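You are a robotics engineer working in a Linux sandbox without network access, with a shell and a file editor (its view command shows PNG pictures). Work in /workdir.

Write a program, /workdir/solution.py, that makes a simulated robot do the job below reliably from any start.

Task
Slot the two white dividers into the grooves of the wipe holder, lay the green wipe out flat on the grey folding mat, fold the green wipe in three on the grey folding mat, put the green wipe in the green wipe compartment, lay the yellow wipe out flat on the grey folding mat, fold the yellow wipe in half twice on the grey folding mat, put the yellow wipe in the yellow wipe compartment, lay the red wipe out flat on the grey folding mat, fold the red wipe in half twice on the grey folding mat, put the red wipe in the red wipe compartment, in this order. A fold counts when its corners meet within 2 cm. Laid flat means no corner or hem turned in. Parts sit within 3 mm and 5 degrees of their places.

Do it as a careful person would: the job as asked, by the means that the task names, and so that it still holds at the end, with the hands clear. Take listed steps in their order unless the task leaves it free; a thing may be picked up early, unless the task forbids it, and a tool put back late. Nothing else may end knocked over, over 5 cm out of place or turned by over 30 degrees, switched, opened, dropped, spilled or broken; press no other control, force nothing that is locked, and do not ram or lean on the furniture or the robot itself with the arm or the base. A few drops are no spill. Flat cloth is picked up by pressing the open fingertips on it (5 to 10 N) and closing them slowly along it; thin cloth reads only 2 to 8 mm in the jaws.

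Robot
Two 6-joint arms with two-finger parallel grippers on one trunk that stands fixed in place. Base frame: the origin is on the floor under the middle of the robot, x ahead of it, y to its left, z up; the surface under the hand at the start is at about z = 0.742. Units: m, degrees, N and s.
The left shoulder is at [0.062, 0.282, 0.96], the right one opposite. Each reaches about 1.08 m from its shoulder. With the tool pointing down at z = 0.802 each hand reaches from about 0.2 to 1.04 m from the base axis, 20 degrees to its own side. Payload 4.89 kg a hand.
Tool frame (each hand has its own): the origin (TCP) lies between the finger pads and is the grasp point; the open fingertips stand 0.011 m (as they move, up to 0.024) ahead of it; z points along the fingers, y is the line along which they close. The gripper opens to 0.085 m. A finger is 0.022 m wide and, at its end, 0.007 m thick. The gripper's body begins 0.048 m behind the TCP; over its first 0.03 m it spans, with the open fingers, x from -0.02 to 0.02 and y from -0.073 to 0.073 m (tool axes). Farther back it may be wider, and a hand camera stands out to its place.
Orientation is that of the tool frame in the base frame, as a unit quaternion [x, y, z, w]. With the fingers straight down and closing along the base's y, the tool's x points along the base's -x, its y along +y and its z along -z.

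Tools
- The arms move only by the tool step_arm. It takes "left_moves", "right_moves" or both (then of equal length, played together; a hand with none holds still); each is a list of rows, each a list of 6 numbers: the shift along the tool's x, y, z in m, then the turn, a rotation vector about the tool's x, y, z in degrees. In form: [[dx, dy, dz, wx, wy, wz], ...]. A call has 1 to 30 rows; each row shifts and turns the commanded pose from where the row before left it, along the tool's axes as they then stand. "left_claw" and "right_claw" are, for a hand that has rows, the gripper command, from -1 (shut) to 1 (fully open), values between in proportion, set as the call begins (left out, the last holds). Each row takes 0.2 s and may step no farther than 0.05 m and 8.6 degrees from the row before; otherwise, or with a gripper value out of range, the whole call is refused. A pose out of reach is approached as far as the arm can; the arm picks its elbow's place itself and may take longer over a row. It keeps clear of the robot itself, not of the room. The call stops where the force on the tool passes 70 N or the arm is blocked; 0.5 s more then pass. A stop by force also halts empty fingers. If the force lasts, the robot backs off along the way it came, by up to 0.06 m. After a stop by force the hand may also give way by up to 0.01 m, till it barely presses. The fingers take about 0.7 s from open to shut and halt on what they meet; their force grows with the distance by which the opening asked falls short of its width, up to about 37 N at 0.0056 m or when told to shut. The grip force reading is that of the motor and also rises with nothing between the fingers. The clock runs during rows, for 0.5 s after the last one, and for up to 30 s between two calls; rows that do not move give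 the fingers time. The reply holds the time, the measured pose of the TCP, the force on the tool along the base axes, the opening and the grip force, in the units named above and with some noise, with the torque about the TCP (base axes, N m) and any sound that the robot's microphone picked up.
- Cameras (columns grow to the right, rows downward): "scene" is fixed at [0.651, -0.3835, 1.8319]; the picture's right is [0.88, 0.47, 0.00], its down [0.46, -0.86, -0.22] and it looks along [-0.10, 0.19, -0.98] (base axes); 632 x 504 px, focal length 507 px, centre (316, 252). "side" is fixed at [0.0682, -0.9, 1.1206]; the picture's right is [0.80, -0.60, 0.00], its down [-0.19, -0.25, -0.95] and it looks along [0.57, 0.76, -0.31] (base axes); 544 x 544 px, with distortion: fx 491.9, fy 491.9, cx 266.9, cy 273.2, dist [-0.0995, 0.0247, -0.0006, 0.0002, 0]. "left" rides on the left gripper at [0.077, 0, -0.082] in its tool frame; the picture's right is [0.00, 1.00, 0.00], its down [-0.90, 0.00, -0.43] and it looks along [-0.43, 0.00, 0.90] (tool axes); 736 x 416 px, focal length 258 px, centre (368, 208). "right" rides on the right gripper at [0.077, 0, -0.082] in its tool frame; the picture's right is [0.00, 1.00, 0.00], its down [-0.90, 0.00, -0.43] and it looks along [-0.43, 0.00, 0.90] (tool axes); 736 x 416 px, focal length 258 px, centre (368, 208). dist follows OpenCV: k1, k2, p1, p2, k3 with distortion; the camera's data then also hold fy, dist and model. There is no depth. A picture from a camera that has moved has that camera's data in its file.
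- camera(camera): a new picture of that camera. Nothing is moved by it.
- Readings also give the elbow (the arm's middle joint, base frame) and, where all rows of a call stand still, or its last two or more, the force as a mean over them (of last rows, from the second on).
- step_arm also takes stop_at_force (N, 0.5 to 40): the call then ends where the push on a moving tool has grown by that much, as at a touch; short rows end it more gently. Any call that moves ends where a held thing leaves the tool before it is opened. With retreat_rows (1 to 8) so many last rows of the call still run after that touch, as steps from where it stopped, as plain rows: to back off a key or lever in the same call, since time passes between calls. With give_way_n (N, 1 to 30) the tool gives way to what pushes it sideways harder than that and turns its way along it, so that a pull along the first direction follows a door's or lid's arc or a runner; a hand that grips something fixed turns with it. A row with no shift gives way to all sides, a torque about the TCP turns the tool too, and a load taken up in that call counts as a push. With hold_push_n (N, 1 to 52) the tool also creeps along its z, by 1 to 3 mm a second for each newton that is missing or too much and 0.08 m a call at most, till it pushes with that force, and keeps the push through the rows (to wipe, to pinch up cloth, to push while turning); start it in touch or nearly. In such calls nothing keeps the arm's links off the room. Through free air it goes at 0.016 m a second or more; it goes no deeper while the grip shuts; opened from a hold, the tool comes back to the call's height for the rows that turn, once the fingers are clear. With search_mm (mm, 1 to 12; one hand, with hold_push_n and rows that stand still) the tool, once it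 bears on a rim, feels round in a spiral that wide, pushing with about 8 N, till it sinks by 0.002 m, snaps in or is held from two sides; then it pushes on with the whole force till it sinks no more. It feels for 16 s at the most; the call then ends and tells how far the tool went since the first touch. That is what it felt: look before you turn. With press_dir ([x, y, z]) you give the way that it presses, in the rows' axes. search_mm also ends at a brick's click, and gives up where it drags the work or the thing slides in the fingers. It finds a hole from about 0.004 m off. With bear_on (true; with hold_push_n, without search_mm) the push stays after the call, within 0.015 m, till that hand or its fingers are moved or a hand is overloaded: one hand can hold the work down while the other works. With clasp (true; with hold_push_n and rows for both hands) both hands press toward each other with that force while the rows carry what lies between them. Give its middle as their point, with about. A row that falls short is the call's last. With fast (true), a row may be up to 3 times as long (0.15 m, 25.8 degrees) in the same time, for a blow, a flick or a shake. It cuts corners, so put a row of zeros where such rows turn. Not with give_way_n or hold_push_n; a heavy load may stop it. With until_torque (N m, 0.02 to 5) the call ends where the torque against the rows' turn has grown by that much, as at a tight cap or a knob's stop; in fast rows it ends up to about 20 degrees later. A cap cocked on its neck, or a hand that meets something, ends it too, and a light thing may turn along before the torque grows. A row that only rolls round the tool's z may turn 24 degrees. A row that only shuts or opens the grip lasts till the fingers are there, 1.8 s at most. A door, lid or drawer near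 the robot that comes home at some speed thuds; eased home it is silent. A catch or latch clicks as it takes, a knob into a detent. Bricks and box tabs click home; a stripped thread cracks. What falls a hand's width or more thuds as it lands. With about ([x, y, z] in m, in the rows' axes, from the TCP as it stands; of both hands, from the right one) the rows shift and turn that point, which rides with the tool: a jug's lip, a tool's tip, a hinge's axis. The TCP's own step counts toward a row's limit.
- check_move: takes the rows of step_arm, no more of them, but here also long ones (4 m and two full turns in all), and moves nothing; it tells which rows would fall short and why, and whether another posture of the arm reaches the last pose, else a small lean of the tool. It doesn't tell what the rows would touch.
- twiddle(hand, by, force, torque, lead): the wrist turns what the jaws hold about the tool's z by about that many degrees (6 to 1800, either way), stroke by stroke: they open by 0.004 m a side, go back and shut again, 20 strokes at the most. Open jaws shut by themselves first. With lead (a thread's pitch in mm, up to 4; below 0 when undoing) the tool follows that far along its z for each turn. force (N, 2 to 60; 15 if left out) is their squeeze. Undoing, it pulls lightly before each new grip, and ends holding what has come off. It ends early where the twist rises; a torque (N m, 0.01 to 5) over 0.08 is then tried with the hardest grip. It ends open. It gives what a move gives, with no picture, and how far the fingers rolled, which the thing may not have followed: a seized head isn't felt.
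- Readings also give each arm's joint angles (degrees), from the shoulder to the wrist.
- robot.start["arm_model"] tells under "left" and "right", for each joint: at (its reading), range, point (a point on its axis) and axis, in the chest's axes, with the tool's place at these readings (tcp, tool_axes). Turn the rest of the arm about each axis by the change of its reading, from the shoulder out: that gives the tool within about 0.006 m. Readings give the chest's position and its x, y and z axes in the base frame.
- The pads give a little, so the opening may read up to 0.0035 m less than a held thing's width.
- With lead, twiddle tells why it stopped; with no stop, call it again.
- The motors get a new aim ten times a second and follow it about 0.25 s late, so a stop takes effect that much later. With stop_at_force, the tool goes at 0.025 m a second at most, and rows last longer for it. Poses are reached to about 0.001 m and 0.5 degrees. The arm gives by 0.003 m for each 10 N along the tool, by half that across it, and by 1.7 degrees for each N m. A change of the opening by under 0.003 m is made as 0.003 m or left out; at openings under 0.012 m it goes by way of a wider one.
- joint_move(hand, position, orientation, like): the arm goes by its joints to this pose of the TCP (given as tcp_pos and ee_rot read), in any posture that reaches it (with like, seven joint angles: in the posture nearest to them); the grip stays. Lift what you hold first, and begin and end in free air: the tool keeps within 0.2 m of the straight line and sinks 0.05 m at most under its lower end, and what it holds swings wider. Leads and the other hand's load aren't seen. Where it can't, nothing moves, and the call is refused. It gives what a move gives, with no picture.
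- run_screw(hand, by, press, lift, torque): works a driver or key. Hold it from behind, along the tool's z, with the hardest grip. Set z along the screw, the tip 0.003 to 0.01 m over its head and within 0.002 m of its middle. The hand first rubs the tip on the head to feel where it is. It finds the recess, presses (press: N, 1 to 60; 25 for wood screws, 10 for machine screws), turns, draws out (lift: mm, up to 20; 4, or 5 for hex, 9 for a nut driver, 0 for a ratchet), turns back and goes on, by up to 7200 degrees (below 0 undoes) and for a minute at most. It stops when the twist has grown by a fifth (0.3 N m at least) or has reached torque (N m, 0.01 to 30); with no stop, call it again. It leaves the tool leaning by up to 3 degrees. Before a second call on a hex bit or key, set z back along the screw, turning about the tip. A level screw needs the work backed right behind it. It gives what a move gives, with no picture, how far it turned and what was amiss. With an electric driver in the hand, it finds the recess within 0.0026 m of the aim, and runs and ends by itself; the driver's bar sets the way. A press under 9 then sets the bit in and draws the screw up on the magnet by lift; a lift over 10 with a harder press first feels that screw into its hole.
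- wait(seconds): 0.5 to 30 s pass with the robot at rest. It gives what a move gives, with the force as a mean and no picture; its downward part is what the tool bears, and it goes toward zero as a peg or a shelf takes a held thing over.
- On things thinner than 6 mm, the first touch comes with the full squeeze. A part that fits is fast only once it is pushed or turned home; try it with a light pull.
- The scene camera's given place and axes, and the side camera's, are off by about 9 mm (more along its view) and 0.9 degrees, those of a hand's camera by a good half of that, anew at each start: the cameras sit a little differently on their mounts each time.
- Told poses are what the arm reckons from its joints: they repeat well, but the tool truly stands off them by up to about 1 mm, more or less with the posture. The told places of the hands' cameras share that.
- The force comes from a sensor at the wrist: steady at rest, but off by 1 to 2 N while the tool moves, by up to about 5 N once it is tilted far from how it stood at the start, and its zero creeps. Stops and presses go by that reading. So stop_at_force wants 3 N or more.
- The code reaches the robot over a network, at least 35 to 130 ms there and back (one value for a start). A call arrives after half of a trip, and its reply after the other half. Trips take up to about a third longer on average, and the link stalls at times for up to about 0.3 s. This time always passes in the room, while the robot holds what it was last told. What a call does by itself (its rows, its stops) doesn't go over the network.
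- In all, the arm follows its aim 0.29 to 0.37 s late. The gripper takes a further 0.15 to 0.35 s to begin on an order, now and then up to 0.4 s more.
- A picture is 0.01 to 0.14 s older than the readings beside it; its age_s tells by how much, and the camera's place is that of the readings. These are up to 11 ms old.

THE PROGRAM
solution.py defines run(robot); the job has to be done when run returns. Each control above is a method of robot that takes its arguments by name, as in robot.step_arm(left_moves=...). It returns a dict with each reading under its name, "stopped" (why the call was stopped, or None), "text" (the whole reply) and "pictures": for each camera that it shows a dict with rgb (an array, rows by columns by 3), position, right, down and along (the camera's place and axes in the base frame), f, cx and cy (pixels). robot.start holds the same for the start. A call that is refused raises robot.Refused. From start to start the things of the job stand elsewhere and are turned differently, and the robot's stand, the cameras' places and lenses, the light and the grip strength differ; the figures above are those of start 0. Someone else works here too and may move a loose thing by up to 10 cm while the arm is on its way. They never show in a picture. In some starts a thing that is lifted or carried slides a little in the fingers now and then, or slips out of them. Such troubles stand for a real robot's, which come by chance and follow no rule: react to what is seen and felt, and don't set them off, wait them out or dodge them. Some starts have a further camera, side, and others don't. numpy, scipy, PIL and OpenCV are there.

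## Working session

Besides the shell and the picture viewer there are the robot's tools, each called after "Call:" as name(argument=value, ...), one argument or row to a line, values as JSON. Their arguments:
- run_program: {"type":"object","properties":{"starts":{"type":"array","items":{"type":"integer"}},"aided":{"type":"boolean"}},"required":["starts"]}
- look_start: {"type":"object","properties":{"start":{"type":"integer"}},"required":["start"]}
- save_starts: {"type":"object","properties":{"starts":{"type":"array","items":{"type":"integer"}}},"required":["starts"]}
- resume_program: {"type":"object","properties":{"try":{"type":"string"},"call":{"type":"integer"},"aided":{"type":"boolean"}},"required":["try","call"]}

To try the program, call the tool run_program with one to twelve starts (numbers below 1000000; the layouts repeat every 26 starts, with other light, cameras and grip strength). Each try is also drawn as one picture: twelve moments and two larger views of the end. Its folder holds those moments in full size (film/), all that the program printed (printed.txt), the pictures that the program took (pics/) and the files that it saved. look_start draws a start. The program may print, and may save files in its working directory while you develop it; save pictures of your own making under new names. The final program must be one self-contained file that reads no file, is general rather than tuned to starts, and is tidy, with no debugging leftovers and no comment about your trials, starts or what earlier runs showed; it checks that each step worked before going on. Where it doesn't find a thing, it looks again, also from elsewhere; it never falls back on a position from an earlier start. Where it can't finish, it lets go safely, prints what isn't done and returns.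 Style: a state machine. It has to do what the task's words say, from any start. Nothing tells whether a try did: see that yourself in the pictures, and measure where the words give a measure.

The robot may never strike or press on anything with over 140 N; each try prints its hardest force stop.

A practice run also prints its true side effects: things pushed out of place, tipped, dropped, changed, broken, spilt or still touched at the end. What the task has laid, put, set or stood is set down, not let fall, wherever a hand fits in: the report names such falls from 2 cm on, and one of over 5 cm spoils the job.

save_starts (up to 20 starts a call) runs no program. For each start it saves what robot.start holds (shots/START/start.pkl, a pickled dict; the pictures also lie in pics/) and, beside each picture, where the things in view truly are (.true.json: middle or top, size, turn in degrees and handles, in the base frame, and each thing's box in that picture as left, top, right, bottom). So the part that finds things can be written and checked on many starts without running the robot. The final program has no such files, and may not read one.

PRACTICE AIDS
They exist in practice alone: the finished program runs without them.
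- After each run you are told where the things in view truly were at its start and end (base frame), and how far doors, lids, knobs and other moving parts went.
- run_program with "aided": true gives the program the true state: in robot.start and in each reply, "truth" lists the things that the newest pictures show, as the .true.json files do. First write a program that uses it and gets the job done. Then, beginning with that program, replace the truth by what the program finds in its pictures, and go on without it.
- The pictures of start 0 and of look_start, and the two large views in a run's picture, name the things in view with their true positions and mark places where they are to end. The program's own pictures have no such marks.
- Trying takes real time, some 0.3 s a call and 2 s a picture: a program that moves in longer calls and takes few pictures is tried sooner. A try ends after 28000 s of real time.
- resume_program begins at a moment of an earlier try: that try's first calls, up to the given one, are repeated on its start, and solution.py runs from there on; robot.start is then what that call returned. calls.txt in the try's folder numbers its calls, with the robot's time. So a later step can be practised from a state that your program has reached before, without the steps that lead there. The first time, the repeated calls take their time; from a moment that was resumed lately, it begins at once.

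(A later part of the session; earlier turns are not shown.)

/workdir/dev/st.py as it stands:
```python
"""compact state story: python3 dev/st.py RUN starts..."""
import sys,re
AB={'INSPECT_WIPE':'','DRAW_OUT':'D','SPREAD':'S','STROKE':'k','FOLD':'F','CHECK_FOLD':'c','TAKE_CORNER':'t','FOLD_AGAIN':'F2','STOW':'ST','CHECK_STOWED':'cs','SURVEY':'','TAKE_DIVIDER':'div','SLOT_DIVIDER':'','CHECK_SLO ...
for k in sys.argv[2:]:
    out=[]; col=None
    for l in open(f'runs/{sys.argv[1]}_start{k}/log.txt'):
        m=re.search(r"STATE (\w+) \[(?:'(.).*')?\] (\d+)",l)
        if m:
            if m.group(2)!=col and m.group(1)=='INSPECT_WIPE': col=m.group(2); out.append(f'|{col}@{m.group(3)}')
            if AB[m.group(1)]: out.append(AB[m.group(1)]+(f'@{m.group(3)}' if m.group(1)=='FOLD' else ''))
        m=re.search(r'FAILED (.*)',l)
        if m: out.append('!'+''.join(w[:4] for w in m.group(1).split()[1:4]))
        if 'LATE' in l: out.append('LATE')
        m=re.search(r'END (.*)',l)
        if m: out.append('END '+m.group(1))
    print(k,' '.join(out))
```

```bash
cd /workdir && python3 dev/st.py 132 222 227 232 215 208 216 211 210 230 217 233 224; sed -n '/STATE TAKE_DIV/,$p' runs/132_start232/log.txt | cut -c1-260 | head -90
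```

```text
222 div div |g@84 D S S S F@227 c ST cs |y@284 D D S S !wipeslipfrom S S S S F@554 c t F2 c ST cs |r@641 D S S !wipeslipfrom S S F@811 c t F2 c ST cs END [] 898
227 div div |g@79 D S F@145 c ST cs |y@209 D S S S F@346 c t F2 c !foldisnot D S S k S F@537 c t F2 c !foldisnot D S S S F@706 c t F2 c ST cs |r@790 D D S !pincdidnot D S S F@957 c !foldisnot D END ['the red wipe'] 1019
232 div div !divislipfrom div LATE LATE LATE !handdidnot div LATE LATE LATE !handdidnot div LATE LATE LATE !handdidnot div LATE LATE LATE !handdidnot div LATE LATE LATE !handdidnot END ['divider 2', 'the green wipe', 'the yellow wipe', 'the red wipe'] 176
215 div div |g@78 D S S F@178 c ST cs |y@242 D S S F@336 c t c t F2 c ST cs |r@436 D S S F@529 c t F2 c ST cs END [] 618
208 div div !dividoesnot div |g@109 D S S F@206 c ST cs |y@264 D S S S F@401 c t F2 c ST cs |r@487 D S !pincdidnot S S F@605 c !foldisnot D S S S F@768 c t F2 c ST cs END [] 864
216 div div |g@78 D S S S F@207 c ST cs |y@266 D S S S F@389 c t F2 c !foldisnot D D D S S F@595 c t F2 c ST cs |r@685 D S S F@773 c !foldisnot D S k S F@908 c t F2 c ST cs D END ['the red wipe'] 1028
211 div div !dividoesnot div |g@107 D S !pincdidnot S S S S S S F@351 c ST cs |y@411 D S !handwasheld S S S F@575 c t F2 c !foldisnot D S S S F@748 c t F2 c ST cs |r@837 D S S D S S END ['the red wipe'] 1020
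210 div div |g@80 D S !pincdidnot D S S k F@227 c ST cs |y@285 D S S F@376 c t F2 c ST cs |r@466 D S S S F@586 c t F2 c ST cs END [] 676
230 div div |g@77 D S S S F@192 c ST cs |y@248 D S !pincdidnot S S S F@393 c t F2 c ST cs |r@474 D S S F@568 c t F2 c ST cs END [] 657
217 div div |g@83 D S S !pincdidnot S S S F@254 c ST cs |y@316 D S S S F@448 c t F2 c ST cs |r@536 D S S F@642 c t c t c t !fingdidnot D S S F@824 c !foldisnot D S S F@960 c t F2 c !foldisnot END ['the red wipe'] 1023
233 div div |g@78 D S S !pincdidnot S !pincdidnot S S S S !pincdidnot S !wipehasbeen S S !pincdidnot S D !pincdidnot D D D S S S S S !wipehasbeen S !wipehasbeen S S !pincdidnot S !pincdidnot S !pincdidnot S k S k D S !pincdidnot S !pincdidnot END ['the green wipe', 'the yellow wipe', 'the red wipe'] 872
224 div div |g@80 D S S S F@208 c !foldisnot D S S S k S F@414 c ST cs |y@477 D S S S S F@627 c t F2 c ST cs |r@715 D S S S F@840 c t F2 c ST cs D S S END ['the red wipe'] 1018
[   15] STATE TAKE_DIVIDER ['green'] 10
[   17]   t=13.1 (3.2s, real 1.9) r [0.8234, -0.4578, 0.9881] e1 F[-1.0, 0.1, -0.7] o0.0852 l [0.479, 0.3145, 1.0501] e1 F[-0.3, -0.7, 0.8] o0.0852 {'fast': True}  
[   18] look 8 right
[   19] dividers [Frame(origin=array([ 0.8505, -0.4633]), turn=90.0), Frame(origin=array([ 0.796 , -0.4633]), turn=90.0)]
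[   20]   t=15.0 (1.9s, real 1.1) r [0.7953, -0.4554, 0.9425] e1 F[-0.6, 0.5, 0.2] o0.0852 {'fast': True}  
[   20] look 9 right
[   21] trace_divider Frame(origin=array([ 0.8012, -0.4633]), turn=np.float64(90.03606678429732)) [ True  True] 0.16432001509032038
[   22]   t=17.3 (2.3s, real 1.4) r [0.8009, -0.4639, 0.8491] e0 F[0.2, 0.3, -0.4] o0.0256 {'fast': True}  
[   24]   t=19.9 (2.6s, real 1.6) r [0.8006, -0.4641, 0.8036] e1 F[0.1, -0.1, 0.3] o0.0256 {'stop_at_force': 8}  
[   25]   t=21.4 (1.5s, real 1.6) r [0.8006, -0.4641, 0.8036] e1 F[0.2, -0.4, 0.2] o0.004   
[   27]   t=22.9 (1.5s, real 1.3) r [0.8004, -0.4639, 0.8554] e1 F[-0.6, 0.1, -1.1] o0.004   
[   27] DIV 0.004 [([0.8, -0.465, 0.832], -90.0, 0), ([0.845, -0.465, 0.78], -90.0, 0)]
[   27] STATE SLOT_DIVIDER ['green'] 23
[   29]   t=25.5 (2.6s, real 2.8) r [0.6234, -0.386, 0.848] e0 F[-0.5, 0.5, -0.6] o0.004   
[   29] DIV 0.004 [([0.623, -0.387, 0.824], -90.0, 0), ([0.845, -0.465, 0.78], -90.0, 0)]
[   32]   t=28.6 (3.1s, real 3.1) r [0.6227, -0.386, 0.7957] e4 F[-0.5, 0.8, 1.1] o0.004 {'stop_at_force': 8} stopped in row 2 (right hand): the force on the tool changed by as much as was asked; the commanded pose now l 
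[   32] DIV 0.004 [([0.623, -0.387, 0.772], -90.0, 0), ([0.845, -0.465, 0.78], -90.0, 0)]
[   34]   t=30.2 (1.6s, real 1.5) r [0.623, -0.386, 0.7956] e0 F[-3.4, 0.7, 14.2] o0.004 {'hold_push_n': 15}  
[   35]   t=31.9 (1.7s, real 1.4) r [0.623, -0.386, 0.7957] e4 F[-0.9, 0.8, 0.4] o0.026   
[   37]   t=33.1 (1.2s, real 1.2) r [0.623, -0.3859, 0.8499] e6 F[-1.0, 0.4, -1.1] o0.026   
[   37] STATE CHECK_SLOT ['green'] 33
[   38]   t=34.4 (1.3s, real 1.0) r [0.6238, -0.3781, 0.9356] e1 F[-1.0, 0.3, -0.2] o0.0852 {'fast': True}  
[   39] look 10 right
[   39] seated [-0.      0.0002] [{'name': 'white divider', 'centre': [0.623, -0.387, 0.772], 'size': [0.164, 0.004, 0.056], 'yaw': -90.0, 'tilt': 0, 'foot_top_z': [0.744, 0.8]}, {'name': 'white divider', 'centre': [0.845, -0.465, 0.78], 'size': [0.164, 0.004,
[   40]   t=35.9 (1.5s, real 1.1) r [0.6202, -0.4414, 0.8547] e1 F[0.7, 0.8, -0.1] o0.0   
[   42]   t=38.4 (2.5s, real 2.0) r [0.6214, -0.4416, 0.8236] e8 F[-0.2, 0.5, 0.7] o0.0 {'stop_at_force': 12} stopped in row 1 (right hand): the force on the tool changed by as much as was asked; the commanded pose now l 
[   43]   t=39.3 (0.9s, real 1.6) r [0.6187, -0.4406, 0.8539] e1 F[-0.9, 0.1, -0.8] o0.0   
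[   44]   t=40.6 (1.3s, real 1.1) r [0.6199, -0.331, 0.8541] e0 F[-0.7, -0.7, 0.2] o0.0   
[   47]   t=43.1 (2.5s, real 2.5) r [0.6205, -0.3312, 0.8239] e8 F[-1.2, 0.2, 1.1] o0.0 {'stop_at_force': 12} stopped in row 1 (right hand): the force on the tool changed by as much as was asked; the commanded pose now l 
[   48]   t=44.0 (0.9s, real 0.8) r [0.6185, -0.3311, 0.8536] e1 F[-0.7, 0.0, -0.7] o0.0   
[   48] HEIGHTS [0.7996 0.7999]
[   48] STATE TAKE_DIVIDER ['green'] 44
[   50]   t=45.6 (1.6s, real 2.3) r [0.8244, -0.4589, 0.9876] e2 F[-1.0, 0.6, 0.0] o0.0852 l [0.4801, 0.3154, 1.0503] e0 F[-0.7, 0.1, 0.4] o0.0852 {'fast': True}  
[   51] look 11 right
[   52] dividers [Frame(origin=array([ 0.8505, -0.4633]), turn=90.0)]
[   53]   t=47.6 (2.0s, real 1.7) r [0.8504, -0.455, 0.9437] e1 F[-0.6, -0.1, -1.2] o0.0852 {'fast': True}  
[   54] look 12 right
[   54] trace_divider Frame(origin=array([ 0.8456, -0.4633]), turn=np.float64(90.03016218383667)) [ True  True] 0.16417938455708161
[   56]   t=49.9 (2.3s, real 1.6) r [0.8454, -0.464, 0.8494] e1 F[-0.6, 0.1, -0.4] o0.0256 {'fast': True}  
[   58]   t=52.4 (2.5s, real 2.5) r [0.8458, -0.4636, 0.8049] e1 F[-0.9, 0.0, -0.3] o0.0256 {'stop_at_force': 8}  
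[   60]   t=54.0 (1.6s, real 1.5) r [0.8457, -0.4636, 0.8047] e1 F[-1.6, 0.2, -0.2] o0.004   
[   62]   t=55.5 (1.5s, real 2.1) r [0.8457, -0.4634, 0.8565] e1 F[-0.7, 0.0, -1.3] o0.004   
[   62] DIV 0.004 [([0.623, -0.387, 0.772], -90.0, 0), ([0.846, -0.465, 0.832], -90.0, 0)]
[   62] STATE SLOT_DIVIDER ['green'] 56
[   65]   t=57.9 (2.4s, real 3.1) r [0.6601, -0.553, 0.8569] e38 F[0.2, 0.9, -1.0] o0.0  stopped in row 9 (right hand): the held thing left the tool; the commanded pose is now the measured one 
[   65] DIV 0.0 [([0.623, -0.387, 0.772], -90.0, 0), ([0.729, -0.522, 0.772], -91.0, 0)]
[   65] FAILED the divider slipped from the fingers
[   66]   t=59.4 (1.5s, real 1.1) r [0.6602, -0.553, 0.857] e0 F[0.3, 0.8, -0.6] o0.026   
[   66] STATE CHECK_SLOT ['green'] 59
[   68]   t=61.4 (2.0s, real 1.2) r [0.624, -0.5503, 0.9353] e0 F[-0.5, 0.0, -0.7] o0.0852 {'fast': True}  
[   69] look 13 right
[   69] seated None [{'name': 'white divider', 'centre': [0.623, -0.387, 0.772], 'size': [0.164, 0.004, 0.056], 'yaw': -90.0, 'tilt': 0, 'foot_top_z': [0.744, 0.8]}, {'name': 'white divider', 'centre': [0.729, -0.522, 0.772], 'size': [0.164, 0.004, 0.056], 'ya
[   69] STATE TAKE_DIVIDER ['green'] 61
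[   70]   t=63.1 (1.7s, real 1.1) r [0.8233, -0.4571, 0.9891] e1 F[-0.3, -0.3, -0.9] o0.0852 l [0.4796, 0.3156, 1.0509] e1 F[-0.7, -0.1, 0.7] o0.0852 {'fast': True}  
[   71] look 14 right
[   71] dividers []
[   73]   t=65.6 (2.5s, real 1.4) r [0.4802, -0.5245, 1.0497] e0 F[-0.2, -0.5, -0.3] o0.0852 l [0.4801, 0.3154, 1.05] e0 F[-0.7, -0.3, -0.1] o0.0852 {'fast': True}  
[   74] look 15 scene
[   74] dividers [Frame(origin=array([ 1.0845, -0.563 ]), turn=90.0)]
[   76]   t=68.5 (2.9s, real 1.9) r [1.0021, -0.5366, 0.9444] e83 F[-6.4, 2.0, -2.2] o0.0852 {'fast': True} stopped in row 7 (right hand): the force on the tool passed its limit at 92 N (the readings are from after the ['right hand out of reach, approached as 
[   77]   t=69.6 (1.1s, real 1.3) r [1.0021, -0.5323, 0.9492] e84 F[-3.0, -0.2, -2.1] o0.082 {'fast': True} stopped in row 1 (right hand): the force on the tool passed its limit at 78 N (the readings are from after the ['stops so far: 2, the hardest at 92 N']
[   77] LATE ['right'] 0
[   78]   t=70.8 (1.2s, real 1.0) r [0.9459, -0.5347, 1.0085] e5 F[-0.5, -0.6, -2.5] o0.082   ['stops so far: 2, the hardest at 92 N']
[   80]   t=72.2 (1.4s, real 1.4) r [0.9946, -0.5379, 0.98] e100 F[-1.6, -1.8, -2.6] o0.0848 {'fast': True} stopped in row 4 (right hand): the force on the tool passed its limit at 70 N (the readings are from after the ['right hand out of reach, approached as 
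[   81]   t=73.2 (1.0s, real 0.9) r [0.9983, -0.537, 0.9811] e97 F[-2.4, 0.6, -2.5] o0.0856 {'fast': True} stopped in row 1 (right hand): the force on the tool passed its limit at 70 N (the readings are from after the ['stops so far: 4, the hardest at 92 N']
[   81] LATE ['right'] 1
[   82]   t=74.3 (1.1s, real 1.0) r [0.9391, -0.5377, 1.0405] e1 F[0.2, -1.2, -2.6] o0.0848   ['stops so far: 4, the hardest at 92 N']
[   86]   t=78.9 (2.1s, real 2.2) r [1.0013, -0.5343, 0.9425] e84 F[-0.3, -1.2, -1.4] o0.0852 {'fast': True} stopped in row 7 (right hand): the force on the tool passed its limit at 70 N (the readings are from after the ['right hand out of reach, approached as
[   87]   t=80.0 (1.1s, real 0.9) r [1.0013, -0.5329, 0.9452] e84 F[-2.3, -1.9, -2.7] o0.0824 {'fast': True} stopped in row 1 (right hand): the force on the tool passed its limit at 102 N (the readings are from after th ['right hand out of reach, approached as
[   87] LATE ['right'] 2
[   88]   t=81.2 (1.2s, real 0.9) r [0.944, -0.5341, 1.0036] e3 F[0.4, -1.5, -2.0] o0.0816   ['stops so far: 6, the hardest at 102 N']
[   88] FAILED a hand did not get to its place
[   88] STATE CHECK_SLOT ['green'] 81
[   89]   t=82.9 (1.7s, real 1.1) r [0.6233, -0.5496, 0.9368] e2 F[-0.7, 0.5, -0.4] o0.0852 {'fast': True}  ['stops so far: 6, the hardest at 102 N']
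[   91] look 16 right
[   91] seated None [{'name': 'white divider', 'centre': [0.623, -0.387, 0.772], 'size': [0.164, 0.004, 0.056], 'yaw': -90.0, 'tilt': 0, 'foot_top_z': [0.744, 0.8]}, {'name': 'white divider', 'centre': [0.729, -0.522, 0.772], 'size': [0.164, 0.004, 0.056], 'ya
[   91] STATE TAKE_DIVIDER ['green'] 83
[   92]   t=84.7 (1.8s, real 1.6) r [0.8234, -0.4577, 0.9879] e1 F[-1.1, 0.0, -0.2] o0.0852 l [0.4802, 0.3161, 1.0505] e1 F[-0.4, 0.4, 0.8] o0.0852 {'fast': True}  ['stops so far: 6, the hardest at 102 N']
[   93] look 17 right
[   94] dividers []
[   95]   t=87.3 (2.6s, real 1.6) r [0.4806, -0.5237, 1.0501] e1 F[-0.3, 1.2, -0.7] o0.0852 l [0.4801, 0.316, 1.0505] e1 F[-0.2, -0.6, 0.5] o0.0852 {'fast': True}  ['stops so far: 6, the hardest at 102 N']
[   96] look 18 scene
[   97] dividers [Frame(origin=array([ 1.0845, -0.563 ]), turn=90.0)]
[   99]   t=90.2 (2.9s, real 2.2) r [1.0015, -0.5367, 0.9449] e83 F[-0.3, -1.6, -2.0] o0.0852 {'fast': True} stopped in row 7 (right hand): the force on the tool passed its limit at 70 N (the readings are from after the ['right hand out of reach, approached as
[  100]   t=91.8 (1.6s, real 1.3) r [1.0025, -0.5352, 0.9455] e83 F[-1.5, 1.0, 1.6] o0.0844 {'fast': True} stopped in row 1 (right hand): the force on the tool passed its limit at 106 N (the readings are from after th ['stops so far: 8, the hardest at 106 N']
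[  100] LATE ['right'] 0
[  102]   t=93.8 (2.0s, real 1.6) r [0.9447, -0.5359, 1.0062] e2 F[0.2, -0.9, -2.4] o0.082   ['stops so far: 8, the hardest at 106 N']
[  103]   t=95.1 (1.3s, real 1.4) r [0.9939, -0.5369, 0.9792] e100 F[-0.7, -0.8, -1.7] o0.0848 {'fast': True} stopped in row 4 (right hand): the force on the tool passed its limit at 70 N (the readings are from after the ['right hand out of reach, approached a
[  104]   t=96.4 (1.3s, real 1.0) r [0.998, -0.5358, 0.9786] e96 F[-4.6, 0.3, -3.6] o0.0852 {'fast': True} stopped in row 1 (right hand): the force on the tool passed its limit at 70 N (the readings are from after the ['stops so far: 10, the hardest at 106 N']
[  104] LATE ['right'] 1
```

```bash
cd /workdir && sed -n '/STATE TAKE_DIV/,/STATE INSPECT/p' runs/132_start233/log.txt | grep -E "STATE|DIV|seated|HEIGHTS|FAILED" | cut -c1-300; grep -n -E "70 N|force on" runs/132_start233/log.txt | cut -c1-220 | head -20
```

```text
[   15] STATE TAKE_DIVIDER ['green'] 9
[   28] DIV 0.004 [([0.8, -0.415, 0.832], -90.0, 0), ([0.845, -0.415, 0.78], -90.0, 0)]
[   28] STATE SLOT_DIVIDER ['green'] 22
[   32] DIV 0.004 [([0.622, -0.336, 0.824], -90.0, 0), ([0.845, -0.415, 0.78], -90.0, 0)]
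[   37] DIV 0.004 [([0.623, -0.336, 0.772], -90.0, 0), ([0.845, -0.415, 0.78], -90.0, 0)]
[   42] STATE CHECK_SLOT ['green'] 33
[   45] seated [-0.     -0.0007] [{'name': 'white divider', 'centre': [0.623, -0.336, 0.772], 'size': [0.164, 0.004, 0.056], 'yaw': -90.0, 'tilt': 0, 'foot_top_z': [0.744, 0.8]}, {'name': 'white divider', 'centre': [0.845, -0.415, 0.78], 'size': [0.164, 0.004, 0.056], 'yaw': -90.0, 'tilt': 0, 'foot_
[   52] HEIGHTS [0.7999 0.8001]
[   52] STATE TAKE_DIVIDER ['green'] 44
[   63] DIV 0.004 [([0.623, -0.336, 0.772], -90.0, 0), ([0.845, -0.415, 0.832], -90.0, 0)]
[   63] STATE SLOT_DIVIDER ['green'] 55
[   66] DIV 0.004 [([0.623, -0.336, 0.772], -90.0, 0), ([0.625, -0.508, 0.822], -90.0, 0)]
[   69] DIV 0.004 [([0.623, -0.336, 0.772], -90.0, 0), ([0.624, -0.509, 0.772], -90.0, 0)]
[   73] STATE CHECK_SLOT ['green'] 66
[   76] seated [0.    0.001] [{'name': 'white divider', 'centre': [0.623, -0.336, 0.772], 'size': [0.164, 0.004, 0.056], 'yaw': -90.0, 'tilt': 0, 'foot_top_z': [0.744, 0.8]}, {'name': 'white divider', 'centre': [0.624, -0.509, 0.772], 'size': [0.164, 0.004, 0.056], 'yaw': -90.0, 'tilt': 0, 'foot_top
[   85] HEIGHTS [0.8001 0.8002]
[   85] STATE INSPECT_WIPE ['green'] 78
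29:[   37]   t=28.0 (3.2s, real 4.9) r [0.6235, -0.336, 0.7956] e4 F[-0.3, 0.3, 1.5] o0.004 {'stop_at_force': 8} stopped in row 2 (right hand): the force on the tool changed by as much as was asked; the commanded pose no
39:[   47]   t=38.6 (2.3s, real 1.8) r [0.6197, -0.3916, 0.8239] e8 F[-0.7, 0.1, 2.3] o0.0 {'stop_at_force': 12} stopped in row 1 (right hand): the force on the tool changed by as much as was asked; the commanded pose no
42:[   51]   t=43.3 (2.4s, real 2.3) r [0.6177, -0.2812, 0.8241] e8 F[-0.7, 0.2, 1.9] o0.0 {'stop_at_force': 12} stopped in row 1 (right hand): the force on the tool changed by as much as was asked; the commanded pose no
60:[   69]   t=61.4 (3.1s, real 2.9) r [0.6244, -0.509, 0.7953] e3 F[-1.2, 0.4, 1.0] o0.004 {'stop_at_force': 8} stopped in row 2 (right hand): the force on the tool changed by as much as was asked; the commanded pose no
70:[   80]   t=72.3 (2.3s, real 2.0) r [0.6221, -0.5639, 0.8241] e8 F[-0.4, 0.1, 1.7] o0.0 {'stop_at_force': 12} stopped in row 1 (right hand): the force on the tool changed by as much as was asked; the commanded pose no
73:[   84]   t=77.0 (2.4s, real 2.2) r [0.6214, -0.4532, 0.8242] e8 F[-0.4, 0.5, 1.1] o0.0 {'stop_at_force': 12} stopped in row 1 (right hand): the force on the tool changed by as much as was asked; the commanded pose no
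118:[  216]   t=129.2 (1.3s, real 4.2) l [0.5075, 0.1703, 1.0598] e175 F[-2.3, -2.6, -0.5] o0.002 r [0.3865, 0.0863, 1.0614] e69 F[1.1, 2.6, -0.1] o0.0016 {'stop_at_force': 3} stopped in row 2 (right hand): the force on 
185:[  356]   t=200.4 (5.4s, real 14.6) l [0.6202, 0.2528, 1.0637] e26 F[-1.4, -1.4, -0.6] o0.002 r [0.3429, 0.0547, 1.0632] e6 F[1.0, 1.9, -0.3] o0.0016 {'stop_at_force': 3} stopped in row 13 (right hand): the force on 
189:[  375]   t=209.2 (1.9s, real 3.3) l [0.8123, -0.0385, 0.767] e60 F[0.3, 0.4, 0.1] o0.0496 r [0.5309, -0.2142, 0.766] e75 F[-2.6, 4.6, 2.9] o0.0456  stopped in row 6 (right hand): the force on the tool passed its lim
210:[  416]   t=230.4 (1.6s, real 3.6) l [0.5521, 0.2043, 1.0615] e108 F[-1.9, -1.5, -0.4] o0.0028 r [0.3467, 0.0564, 1.0619] e9 F[1.2, 1.0, 0.1] o0.0016 {'stop_at_force': 3} stopped in row 3 (left hand): the force on th
214:[  434]   t=238.4 (1.8s, real 3.6) l [0.7555, -0.0919, 0.7669] e56 F[-0.1, -0.1, -0.1] o0.0496 r [0.5411, -0.2156, 0.7668] e69 F[1.0, 2.1, 1.3] o0.042  stopped in row 6 (right hand): the force on the tool passed its 
236:[  481]   t=260.5 (1.4s, real 4.3) l [0.5303, 0.1893, 1.0626] e139 F[-1.6, -1.7, -0.5] o0.0028 r [0.3659, 0.0719, 1.0631] e38 F[1.5, 1.3, -0.3] o0.0016 {'stop_at_force': 3} stopped in row 2 (right hand): the force on
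240:[  506]   t=269.3 (2.3s, real 6.1) l [0.7427, -0.1175, 0.7657] e52 F[0.0, -0.7, -0.3] o0.05 r [0.5715, -0.2129, 0.7667] e60 F[0.2, 1.0, 0.6] o0.0452  stopped in row 8 (right hand): the force on the tool passed its li
295:[  612]   t=315.9 (1.2s, real 3.4) l [0.5372, 0.1934, 1.0626] e129 F[-0.9, -1.5, -0.3] o0.0032 r [0.3599, 0.0641, 1.0654] e26 F[0.5, 1.3, 0.2] o0.002 {'stop_at_force': 3} stopped in row 2 (right hand): the force on t
299:[  637]   t=323.7 (1.9s, real 4.6) l [0.746, -0.1088, 0.7675] e52 F[-0.1, -0.9, 0.1] o0.0496 r [0.562, -0.2141, 0.7657] e65 F[-1.5, 4.0, 1.2] o0.044  stopped in row 7 (right hand): the force on the tool passed its li
343:[  727]   t=368.8 (1.5s, real 4.0) l [0.5307, 0.1903, 1.0619] e139 F[-1.4, -1.6, -0.2] o0.0024 r [0.3667, 0.07, 1.0637] e38 F[0.0, 1.4, 0.1] o0.002 {'stop_at_force': 3} stopped in row 3 (left hand): the force on the 
347:[  751]   t=377.0 (2.1s, real 4.9) l [0.7402, -0.1199, 0.7668] e51 F[-0.3, -0.8, 0.0] o0.0504 r [0.5707, -0.2132, 0.7674] e60 F[-1.0, 2.9, 3.6] o0.0452  stopped in row 7 (right hand): the force on the tool passed its
452:[  992]   t=494.4 (1.6s, real 3.7) l [0.5332, 0.1888, 1.0635] e138 F[-0.2, -1.2, -0.4] o0.0044 r [0.367, 0.0707, 1.0624] e39 F[-0.7, 0.4, 0.0] o0.0028 {'stop_at_force': 3} stopped in row 3 (left hand): the force on t
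456:[ 1012]   t=502.7 (2.2s, real 4.6) l [0.742, -0.1194, 0.7669] e51 F[0.4, -0.6, 0.0] o0.0504 r [0.574, -0.2133, 0.7666] e60 F[-0.4, 2.0, 2.1] o0.044  stopped in row 8 (right hand): the force on the tool passed its lim
479:[ 1058]   t=526.9 (1.4s, real 2.9) l [0.5207, 0.1823, 1.0591] e153 F[0.0, -1.0, -0.2] o0.0028 r [0.3741, 0.0757, 1.0581] e49 F[-0.9, 0.6, 0.4] o0.0016 {'stop_at_force': 3} stopped in row 2 (right hand): the force on 
```

```bash
cd /workdir && grep -h "survey" runs/132_start*/log.txt | cut -c1-420; sed -n 60,161p src/d_survey.py
```

```text
[   15] survey Frame(origin=array([ 0.5738, -0.3723]), turn=np.float64(-0.0025653899712559138)) Frame(origin=array([ 0.5389, -0.0048]), turn=np.float64(0.04401259052810073)) {'left': [1.9, 3.7, 2.4, -8.9, 3.7, 7.0, 12.6], 'right': [4.0, 2.2, 3.2, 5.1, -3.4, -4.5, -3.9], 'scene': [2.9, -8.5, -19.1, -1.0, 7.2, 13.9, -3.1]} 0.0004023473449060108 [('s', 120), ('s', 46), ('l', 113), ('l', 56), ('r', 120), ('r', 28), ('l',
[   17] survey Frame(origin=array([ 0.5721, -0.4732]), turn=np.float64(-0.08961066943939874)) Frame(origin=array([ 0.5377, -0.1048]), turn=np.float64(-0.141507406870317)) {'left': [3.0, -10.0, -2.6, -3.9, 8.5, -7.0, -0.1], 'right': [-6.7, -5.7, 2.7, -14.3, 6.1, 2.7, -0.7], 'scene': [7.6, -9.4, 1.2, 6.8, 1.9, 18.4, 2.4]} 0.0002393146101085826 [('s', 87), ('s', 92), ('l', 113), ('l', 92), ('r', 120), ('r', 30), ('l', 8
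[   16] survey Frame(origin=array([ 0.6724, -0.373 ]), turn=np.float64(-0.10840568288140617)) Frame(origin=array([ 0.6378, -0.0042]), turn=np.float64(-0.0669207190080124)) {'left': [2.7, -4.1, 7.3, -7.4, -3.1, -1.1, -3.1], 'right': [1.1, 1.2, -9.2, -0.0, -6.9, 9.3, 5.0], 'scene': [2.0, 3.3, -6.6, -10.0, 1.9, 8.7, -6.8]} 0.00022704578768297998 [('s', 120), ('s', 92), ('l', 113), ('l', 70), ('r', 120), ('r', 29), ('l',
[   17] survey Frame(origin=array([ 0.6736, -0.4229]), turn=np.float64(0.033504473790385604)) Frame(origin=array([ 0.6382, -0.0551]), turn=np.float64(0.02577009301415016)) {'left': [0.6, -2.9, 8.5, -5.1, 3.4, -8.4, 1.1], 'right': [2.3, -4.1, 4.6, -2.4, 1.8, -9.3, 3.0], 'scene': [-4.3, 0.1, 1.3, 0.1, -17.7, -9.6, -0.1]} 0.00019444823027210678 [('s', 120), ('s', 92), ('l', 113), ('l', 46), ('r', 120), ('r', 28), ('l', 
[   15] survey Frame(origin=array([ 0.5225, -0.3236]), turn=np.float64(-0.04692496531873843)) Frame(origin=array([0.4876, 0.0447]), turn=np.float64(-0.031956933531823405)) {'left': [-0.7, 2.2, 3.6, -4.3, 7.6, -1.8, 4.3], 'right': [3.3, 1.9, -3.6, -7.4, -3.5, 8.8, -2.5], 'scene': [-3.3, 15.9, -0.5, -7.5, 1.9, 4.0, -2.8]} 0.00020833097270739342 [('s', 120), ('s', 92), ('l', 113), ('l', 92), ('r', 120), ('r', 30), ('l',
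[   15] survey Frame(origin=array([ 0.6724, -0.3222]), turn=np.float64(0.09297563399496347)) Frame(origin=array([0.637 , 0.0466]), turn=np.float64(0.06491636391303808)) {'left': [-1.9, 2.3, -0.6, -2.2, -5.2, -3.6, -2.4], 'right': [0.8, 0.1, 2.5, 2.5, -4.7, 3.5, -0.5], 'scene': [12.1, -4.1, -0.5, -4.3, 4.8, 0.1, -2.4]} 0.00023620841711388674 [('s', 120), ('s', 92), ('l', 120), ('l', 91), ('r', 120), ('r', 26), ('l', 1
[   15] survey Frame(origin=array([ 0.7242, -0.4731]), turn=np.float64(0.17029647776557286)) Frame(origin=array([ 0.6884, -0.1047]), turn=np.float64(0.13628926597127836)) {'left': [-1.4, 4.3, -5.1, 1.3, -3.9, -4.8, 4.9], 'right': [-2.1, 1.9, 4.6, 5.9, -0.8, -6.7, -6.5], 'scene': [-1.7, -1.8, -0.1, 2.7, 2.5, 9.8, -7.0]} 0.00022676190113732342 [('s', 120), ('s', 92), ('l', 120), ('l', 92), ('r', 120), ('r', 28), ('l', 
[   16] survey Frame(origin=array([ 0.5731, -0.4237]), turn=np.float64(0.18668186175870646)) Frame(origin=array([ 0.5371, -0.0554]), turn=np.float64(0.12160786975319343)) {'left': [-1.9, 1.9, -5.0, -0.9, 1.5, -11.3, -10.6], 'right': [2.8, 1.3, 11.7, -2.7, -1.6, -7.9, -2.4], 'scene': [-8.8, -5.4, 0.9, 7.3, -3.3, -6.3, -3.3]} 0.0002882454441352697 [('s', 120), ('s', 79), ('l', 113), ('l', 46), ('r', 117), ('r', 28), ('
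[   17] survey Frame(origin=array([ 0.672 , -0.4735]), turn=np.float64(-0.15938033741836705)) Frame(origin=array([ 0.6389, -0.105 ]), turn=np.float64(-0.21131657988996871)) {'left': [-5.9, 1.4, -13.4, 1.4, -3.8, -0.1, 16.9], 'right': [1.0, 1.1, 16.1, 5.9, -0.8, -0.6, -8.9], 'scene': [-1.1, 7.4, -0.7, 3.7, 15.3, -0.3, 2.9]} 0.0003295319766283278 [('s', 120), ('s', 86), ('l', 120), ('l', 74), ('r', 87), ('r', 24), ('l'
[   14] survey Frame(origin=array([ 0.5208, -0.3735]), turn=np.float64(-0.17871570748584903)) Frame(origin=array([ 0.4872, -0.0057]), turn=np.float64(-0.18263476386835165)) {'left': [0.5, -1.0, 7.8, 3.0, 5.1, 5.5, -7.2], 'right': [2.4, -1.3, 8.1, 0.1, -1.3, 2.5, -3.9], 'scene': [3.7, -7.3, -0.1, -22.0, 14.1, 13.0, 2.2]} 0.00027427348561295806 [('s', 120), ('s', 91), ('l', 120), ('l', 92), ('r', 120), ('r', 24), ('l',
[   15] survey Frame(origin=array([ 0.6235, -0.4722]), turn=np.float64(0.06509957914040505)) Frame(origin=array([ 0.5883, -0.1046]), turn=np.float64(0.024946996316619854)) {'left': [-4.0, -1.7, -2.4, -5.1, 1.8, -1.7, 1.2], 'right': [2.4, -2.1, -4.6, -3.2, -6.2, 5.0, -3.3], 'scene': [0.8, 12.0, 1.0, 3.8, 2.8, -11.3, 5.4]} 0.0002384237357304364 [('s', 120), ('s', 92), ('l', 120), ('l', 92), ('r', 120), ('r', 28), ('l',
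[   15] survey Frame(origin=array([ 0.6237, -0.4227]), turn=np.float64(0.8330662488870889)) Frame(origin=array([ 0.5607, -0.0538]), turn=np.float64(-54.29689989208233)) {'left': [-21.7, -0.8, -0.1, 14.1, 47.2, -16.3, 3.5], 'right': [3.8, 1.3, -6.6, 12.7, 1.5, -12.1, -7.5], 'scene': [-42.4, -20.4, -4.9, -9.8, 3.5, -7.3, -12.2]} 0.0009720466252308574 [('s', 120), ('s', 92), ('l', 84), ('l', 46), ('r', 120), ('r', 18), 
    """The holder, from at least two of its coloured labels on their white sheets; or None."""
    top = whole_table(view, FLOOR_Z)
    _, saturation = hue_and_saturation(top.rgb)
    pale = (saturation < 0.25) & (top.rgb.min(axis=2) > 1.15 * np.median(top.rgb.mean(axis=2)[top.seen]))
    seen = {}
    for colour in LABELS:
        for outline in outlines(closed(opened(colour_mask(top.rgb, colour, 0.3), 1), 2))[:8]:
            middle, size, _ = cv2.minAreaRect(outline)
            label = filled(outline, pale.shape)
            fits = np.allclose(sorted(size), 2 * np.array(LABEL_HALF) / top.cell, rtol=0.2)
            if fits and pale[grown(label, 4) & ~grown(label, 2)].mean() > 0.5:
                seen[colour] = top.to_table(middle)
    if len(seen) < 2:
        return None
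    model, found = np.array([LABELS[c] for c in seen]), np.array(list(seen.values()))
    a, b = model - model.mean(axis=0), found - found.mean(axis=0)
    turn = np.degrees(np.arctan2(cross(a.T, b.T).sum(), (a * b).sum()))
    holder = Frame(found.mean(axis=0) - Frame(np.zeros(2), turn).direction(model.mean(axis=0)), turn)
    return holder if np.abs(holder.place(model) - found).max() < 0.012 else None


def find_mat(view):
    """The mat, as a dark grey rectangle with wood round it; or None."""
    top = whole_table(view, cell=0.005)
    _, saturation = hue_and_saturation(top.rgb)
    wood = colour_mask(top.rgb, "wood", 0.3) & top.seen
    if not wood.any():
        return None
    grey = (saturation < 0.25) & (top.rgb.max(axis=2) < 0.85 * np.median(top.rgb.max(axis=2)[wood])) & top.seen
    offsets = np.dstack(np.meshgrid(*[np.arange(-56, 57) * top.cell] * 2))
    best, mat = 1.25, None
    for turn in np.arange(-90.0, 90.0, 3.0):
        beyond = (np.abs(Frame(np.zeros(2), turn).local(offsets)) - MAT_HALF).max(axis=-1)
        inside, ring = (beyond < 0) & (beyond > -0.04), (beyond > 0) & (beyond < 0.012)
        score = (cv2.filter2D(grey.astype(np.float32), -1, inside / inside.sum())
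                 + cv2.filter2D(wood.astype(np.float32), -1, ring / ring.sum()))
        _, peak, _, place = cv2.minMaxLoc(score)
        if peak > best:
            best, mat = peak, Frame(top.to_table(place), turn)
    return mat


class Marks:
    """Points along the edges of rectangles that lie at one height in a thing's own frame."""

    def __init__(self, middles, half_size, z, spacing, shade, contrast):
        points, outward = [], []
        for middle in middles:
            corners = rectangle(middle, half_size)
            for a, b in zip(corners, np.roll(corners, -1, axis=0)):
                shares = np.linspace(0.08, 0.92, max(3, int(dist(a, b) / spacing)))
                points += [a + t * (b - a) for t in shares]
                outward += [-perp(unit(b - a))] * len(shares)
        self.points, self.outward = np.array(points), np.array(outward)
        self.z, self.shade, self.contrast = z, shade, contrast

    def misfit(self, view, frame, pixels, found):
        local = frame.local(view.on_plane(pixels[found], self.z))
        return ((local - self.points[found]) * self.outward[found]).sum(axis=1)

    def trace(self, view, frame, reaches=(0.014, 0.007, 0.004)):
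        """Draws the frame onto the edges in the picture: the frame, the edge pixels, which were found."""
        image = self.shade(view.rgb.astype(np.float32))
        for reach in reaches:
            pixels, found = find_edges(view, image, frame.place(self.points), frame.direction(self.outward),
                                       self.z, reach, self.contrast)
            start = np.array([*frame.origin, frame.turn])

            def residuals(x):
                stay = (x - start) / [0.02, 0.02, 5.0]
                return np.r_[self.misfit(view, Frame(x[:2], x[2]), pixels, found) / (reach / 5), stay]

            x = least_squares(residuals, start, loss="cauchy", x_scale=[1e-3, 1e-3, 0.3]).x
            frame = Frame(x[:2], x[2])
        return frame, pixels, found


HOLDER_MARKS = Marks(LABELS.values(), LABEL_HALF, FLOOR_Z, 0.008, lambda rgb: rgb.min(axis=2), 25)
MAT_MARKS = Marks([(0.0, 0.0)], MAT_HALF, MAT_Z, 0.015, lambda rgb: rgb[..., 0] - rgb[..., 2], 15)


def adjust(sightings, holder, mat):
    """Fits the holder, the mat and the cameras' errors to all edges seen.
    A sighting is (view, marks, pixels, found). Also gives the typical misfit."""
    cameras = sorted({view.name for view, *_ in sightings})
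    doubt = np.concatenate([CAMERA_DOUBT["hand" if c in HANDS else "scene"] for c in cameras])

    def unpack(x):
        errors = {c: x[6 + 7 * k:13 + 7 * k] for k, c in enumerate(cameras)}
        return {HOLDER_MARKS: Frame(x[:2], x[2]), MAT_MARKS: Frame(x[3:5], x[5])}, errors

    def misfits(x):
        frames, errors = unpack(x)
        return np.concatenate([marks.misfit(view.with_error(errors[view.name]), frames[marks], pixels, found)
                               for view, marks, pixels, found in sightings])

    x = np.r_[holder.origin, holder.turn, mat.origin, mat.turn, np.zeros(len(doubt))]
    scale = np.r_[[1e-3, 1e-3, 0.3] * 2, doubt]
    for noise in (0.004, 0.0007):
        x = least_squares(lambda x: np.r_[misfits(x) / noise, x[6:] / doubt], x, loss="soft_l1", x_scale=scale).x
    frames, errors = unpack(x)
    return frames[HOLDER_MARKS], frames[MAT_MARKS], errors, float(np.median(np.abs(misfits(x))))
```

```bash
cd /workdir && for k in 208 211; do echo == $k; sed -n '/STATE TAKE_DIV/,/STATE INSPECT/p' runs/132_start$k/log.txt | grep -E "STATE|DIV|HEIGHTS|FAILED|stop_at_force': 8" | cut -c1-200; done; grep -h -B3 "slipped" runs/132_start222/log.txt | cut -c1-300
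```

```text
== 208
[   15] STATE TAKE_DIVIDER ['green'] 12
[   24]   t=21.6 (2.5s, real 1.8) r [0.7515, -0.3642, 0.8036] e1 F[0.1, 0.3, 0.8] o0.026 {'stop_at_force': 8}  
[   28] DIV 0.004 [([0.751, -0.365, 0.832], -90.0, 0), ([0.795, -0.365, 0.78], -90.0, 0)]
[   28] STATE SLOT_DIVIDER ['green'] 25
[   31] DIV 0.004 [([0.574, -0.288, 0.824], -90.0, 0), ([0.795, -0.365, 0.78], -90.0, 0)]
[   35]   t=30.4 (3.2s, real 4.2) r [0.573, -0.287, 0.7955] e4 F[-0.9, 0.3, 0.9] o0.004 {'stop_at_force': 8} stopped in row 2 (right hand): the force on the tool changed by as much as was asked; the c
[   35] DIV 0.004 [([0.574, -0.288, 0.772], -90.0, 0), ([0.795, -0.365, 0.78], -90.0, 0)]
[   40] STATE CHECK_SLOT ['green'] 35
[   51] HEIGHTS [0.7999 0.8   ]
[   51] STATE TAKE_DIVIDER ['green'] 46
[   60]   t=55.0 (2.6s, real 2.6) r [0.7963, -0.3645, 0.8039] e1 F[0.0, 0.1, 0.4] o0.0265 {'stop_at_force': 8}  
[   63] DIV 0.004 [([0.573, -0.288, 0.772], -90.0, 0), ([0.796, -0.364, 0.832], -90.0, 0)]
[   63] STATE SLOT_DIVIDER ['green'] 58
[   67] DIV 0.004 [([0.573, -0.288, 0.772], -90.0, 0), ([0.575, -0.458, 0.824], -90.0, 0)]
[   69]   t=62.8 (1.8s, real 2.5) r [0.5746, -0.4576, 0.8301] e38 F[-1.5, 0.1, -0.6] o0.004 {'stop_at_force': 8} stopped in row 2 (right hand): the force on the tool changed by as much as was asked; t
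[   69] DIV 0.004 [([0.573, -0.288, 0.772], -90.0, 0), ([0.575, -0.458, 0.807], -91.0, 2)]
[   69] FAILED the divider does not enter its grooves
[   78] STATE CHECK_SLOT ['green'] 70
[   83] STATE TAKE_DIVIDER ['green'] 74
[   91]   t=82.1 (2.6s, real 1.7) r [0.7956, -0.366, 0.804] e0 F[-0.2, 0.0, 0.4] o0.0265 {'stop_at_force': 8}  
[   95] DIV 0.004 [([0.573, -0.288, 0.772], -90.0, 0), ([0.796, -0.367, 0.832], -90.0, 0)]
[   95] STATE SLOT_DIVIDER ['green'] 85
[   98] DIV 0.004 [([0.573, -0.288, 0.772], -90.0, 0), ([0.574, -0.459, 0.824], -90.0, 0)]
[  102]   t=91.4 (3.2s, real 3.6) r [0.5736, -0.4589, 0.7954] e3 F[-0.8, 0.5, 1.0] o0.004 {'stop_at_force': 8} stopped in row 2 (right hand): the force on the tool changed by as much as was asked; the
[  102] DIV 0.004 [([0.573, -0.288, 0.772], -90.0, 0), ([0.574, -0.46, 0.772], -90.0, 0)]
[  108] STATE CHECK_SLOT ['green'] 96
[  121] HEIGHTS [0.7998 0.7999]
[  121] STATE INSPECT_WIPE ['green'] 109
== 211
[   16] STATE TAKE_DIVIDER ['green'] 12
[   24]   t=21.5 (2.5s, real 1.4) r [0.8505, -0.3651, 0.8039] e0 F[0.3, 0.4, 0.4] o0.026 {'stop_at_force': 8}  
[   27] DIV 0.004 [([0.85, -0.365, 0.832], -90.0, 0), ([0.895, -0.365, 0.78], -90.0, 0)]
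[   27] STATE SLOT_DIVIDER ['green'] 24
[   30] DIV 0.004 [([0.673, -0.287, 0.824], -90.0, 0), ([0.895, -0.365, 0.78], -90.0, 0)]
[   33]   t=29.8 (3.1s, real 3.3) r [0.6729, -0.2871, 0.7961] e4 F[1.5, 0.3, 0.7] o0.004 {'stop_at_force': 8} stopped in row 2 (right hand): the force on the tool changed by as much as was asked; the 
[   33] DIV 0.004 [([0.673, -0.287, 0.772], -90.0, 0), ([0.895, -0.365, 0.78], -90.0, 0)]
[   37] STATE CHECK_SLOT ['green'] 34
[   50] HEIGHTS [0.7998 0.7997]
[   50] STATE TAKE_DIVIDER ['green'] 46
[   59]   t=54.0 (2.6s, real 2.2) r [0.8945, -0.3644, 0.803] e1 F[0.8, 0.2, 0.6] o0.0264 {'stop_at_force': 8}  
[   61] DIV 0.004 [([0.673, -0.286, 0.772], -90.0, 0), ([0.894, -0.366, 0.834], -90.0, 0)]
[   61] STATE SLOT_DIVIDER ['green'] 57
[   65] DIV 0.004 [([0.673, -0.286, 0.772], -90.0, 0), ([0.672, -0.461, 0.824], -90.0, 0)]
[   67]   t=62.0 (2.0s, real 2.0) r [0.6735, -0.4599, 0.8234] e31 F[1.1, 0.5, -0.9] o0.004 {'stop_at_force': 8} stopped in row 2 (right hand): the force on the tool changed by as much as was asked; th
[   67] DIV 0.004 [([0.673, -0.286, 0.772], -90.0, 0), ([0.673, -0.461, 0.801], -90.0, 8)]
[   67] FAILED the divider does not enter its grooves
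[   77] STATE CHECK_SLOT ['green'] 70
[   81] STATE TAKE_DIVIDER ['green'] 74
[   91]   t=82.7 (2.5s, real 2.3) r [0.8946, -0.3666, 0.8037] e1 F[0.8, 0.7, 0.4] o0.026 {'stop_at_force': 8}  
[   94] DIV 0.004 [([0.673, -0.286, 0.772], -90.0, 0), ([0.895, -0.365, 0.833], -90.0, 0)]
[   94] STATE SLOT_DIVIDER ['green'] 86
[   98] DIV 0.004 [([0.673, -0.286, 0.772], -90.0, 0), ([0.672, -0.459, 0.824], -90.0, 0)]
[  102]   t=91.7 (3.1s, real 3.9) r [0.6731, -0.4592, 0.7952] e3 F[1.4, 0.5, 0.8] o0.004 {'stop_at_force': 8} stopped in row 2 (right hand): the force on the tool changed by as much as was asked; the 
[  102] DIV 0.004 [([0.673, -0.286, 0.772], -90.0, 0), ([0.673, -0.458, 0.772], -90.0, 0)]
[  106] STATE CHECK_SLOT ['green'] 96
[  117] HEIGHTS [0.7998 0.7997]
[  117] STATE INSPECT_WIPE ['green'] 107
[  813]   t=398.5 (0.8s, real 3.0) l [0.7144, -0.0223, 0.7681] e3 F[-2.9, -4.5, 9.0] o0.005 r [0.8239, -0.1937, 0.7677] e3 F[-1.4, -1.9, 7.1] o0.0032   
[  813] PINCH [('l', 1, 4, 0.005), ('r', 1, 4, 0.0032)]
[  819]   t=400.3 (1.8s, real 5.7) l [0.7003, -0.0171, 0.8772] e296 F[-0.2, 0.5, -0.6] o0.0 r [0.7984, -0.1938, 0.878] e375 F[0.7, 0.2, -0.7] o0.0032  stopped in row 5 (left hand): the held thing left the tool; the commanded pose is now the measured one 
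[  819] FAILED the wipe slipped from the fingers
--
[ 1494]   t=717.1 (1.5s, real 4.6) l [0.8289, 0.0207, 0.7675] e1 F[-0.1, 0.7, 1.3] o0.0072   
[ 1494] PINCH [('l', 1, 7, 0.0072), ('r', 1, 7, 0.0014)]
[ 1507]   t=721.4 (4.3s, real 12.6) l [0.4746, 0.0108, 1.06] e5 F[-0.4, 0.3, -1.4] o0.0032 r [0.4749, -0.196, 1.0613] e4 F[0.9, -0.4, -0.2] o0.0   
[ 1507] FAILED the wipe slipped from the fingers
```

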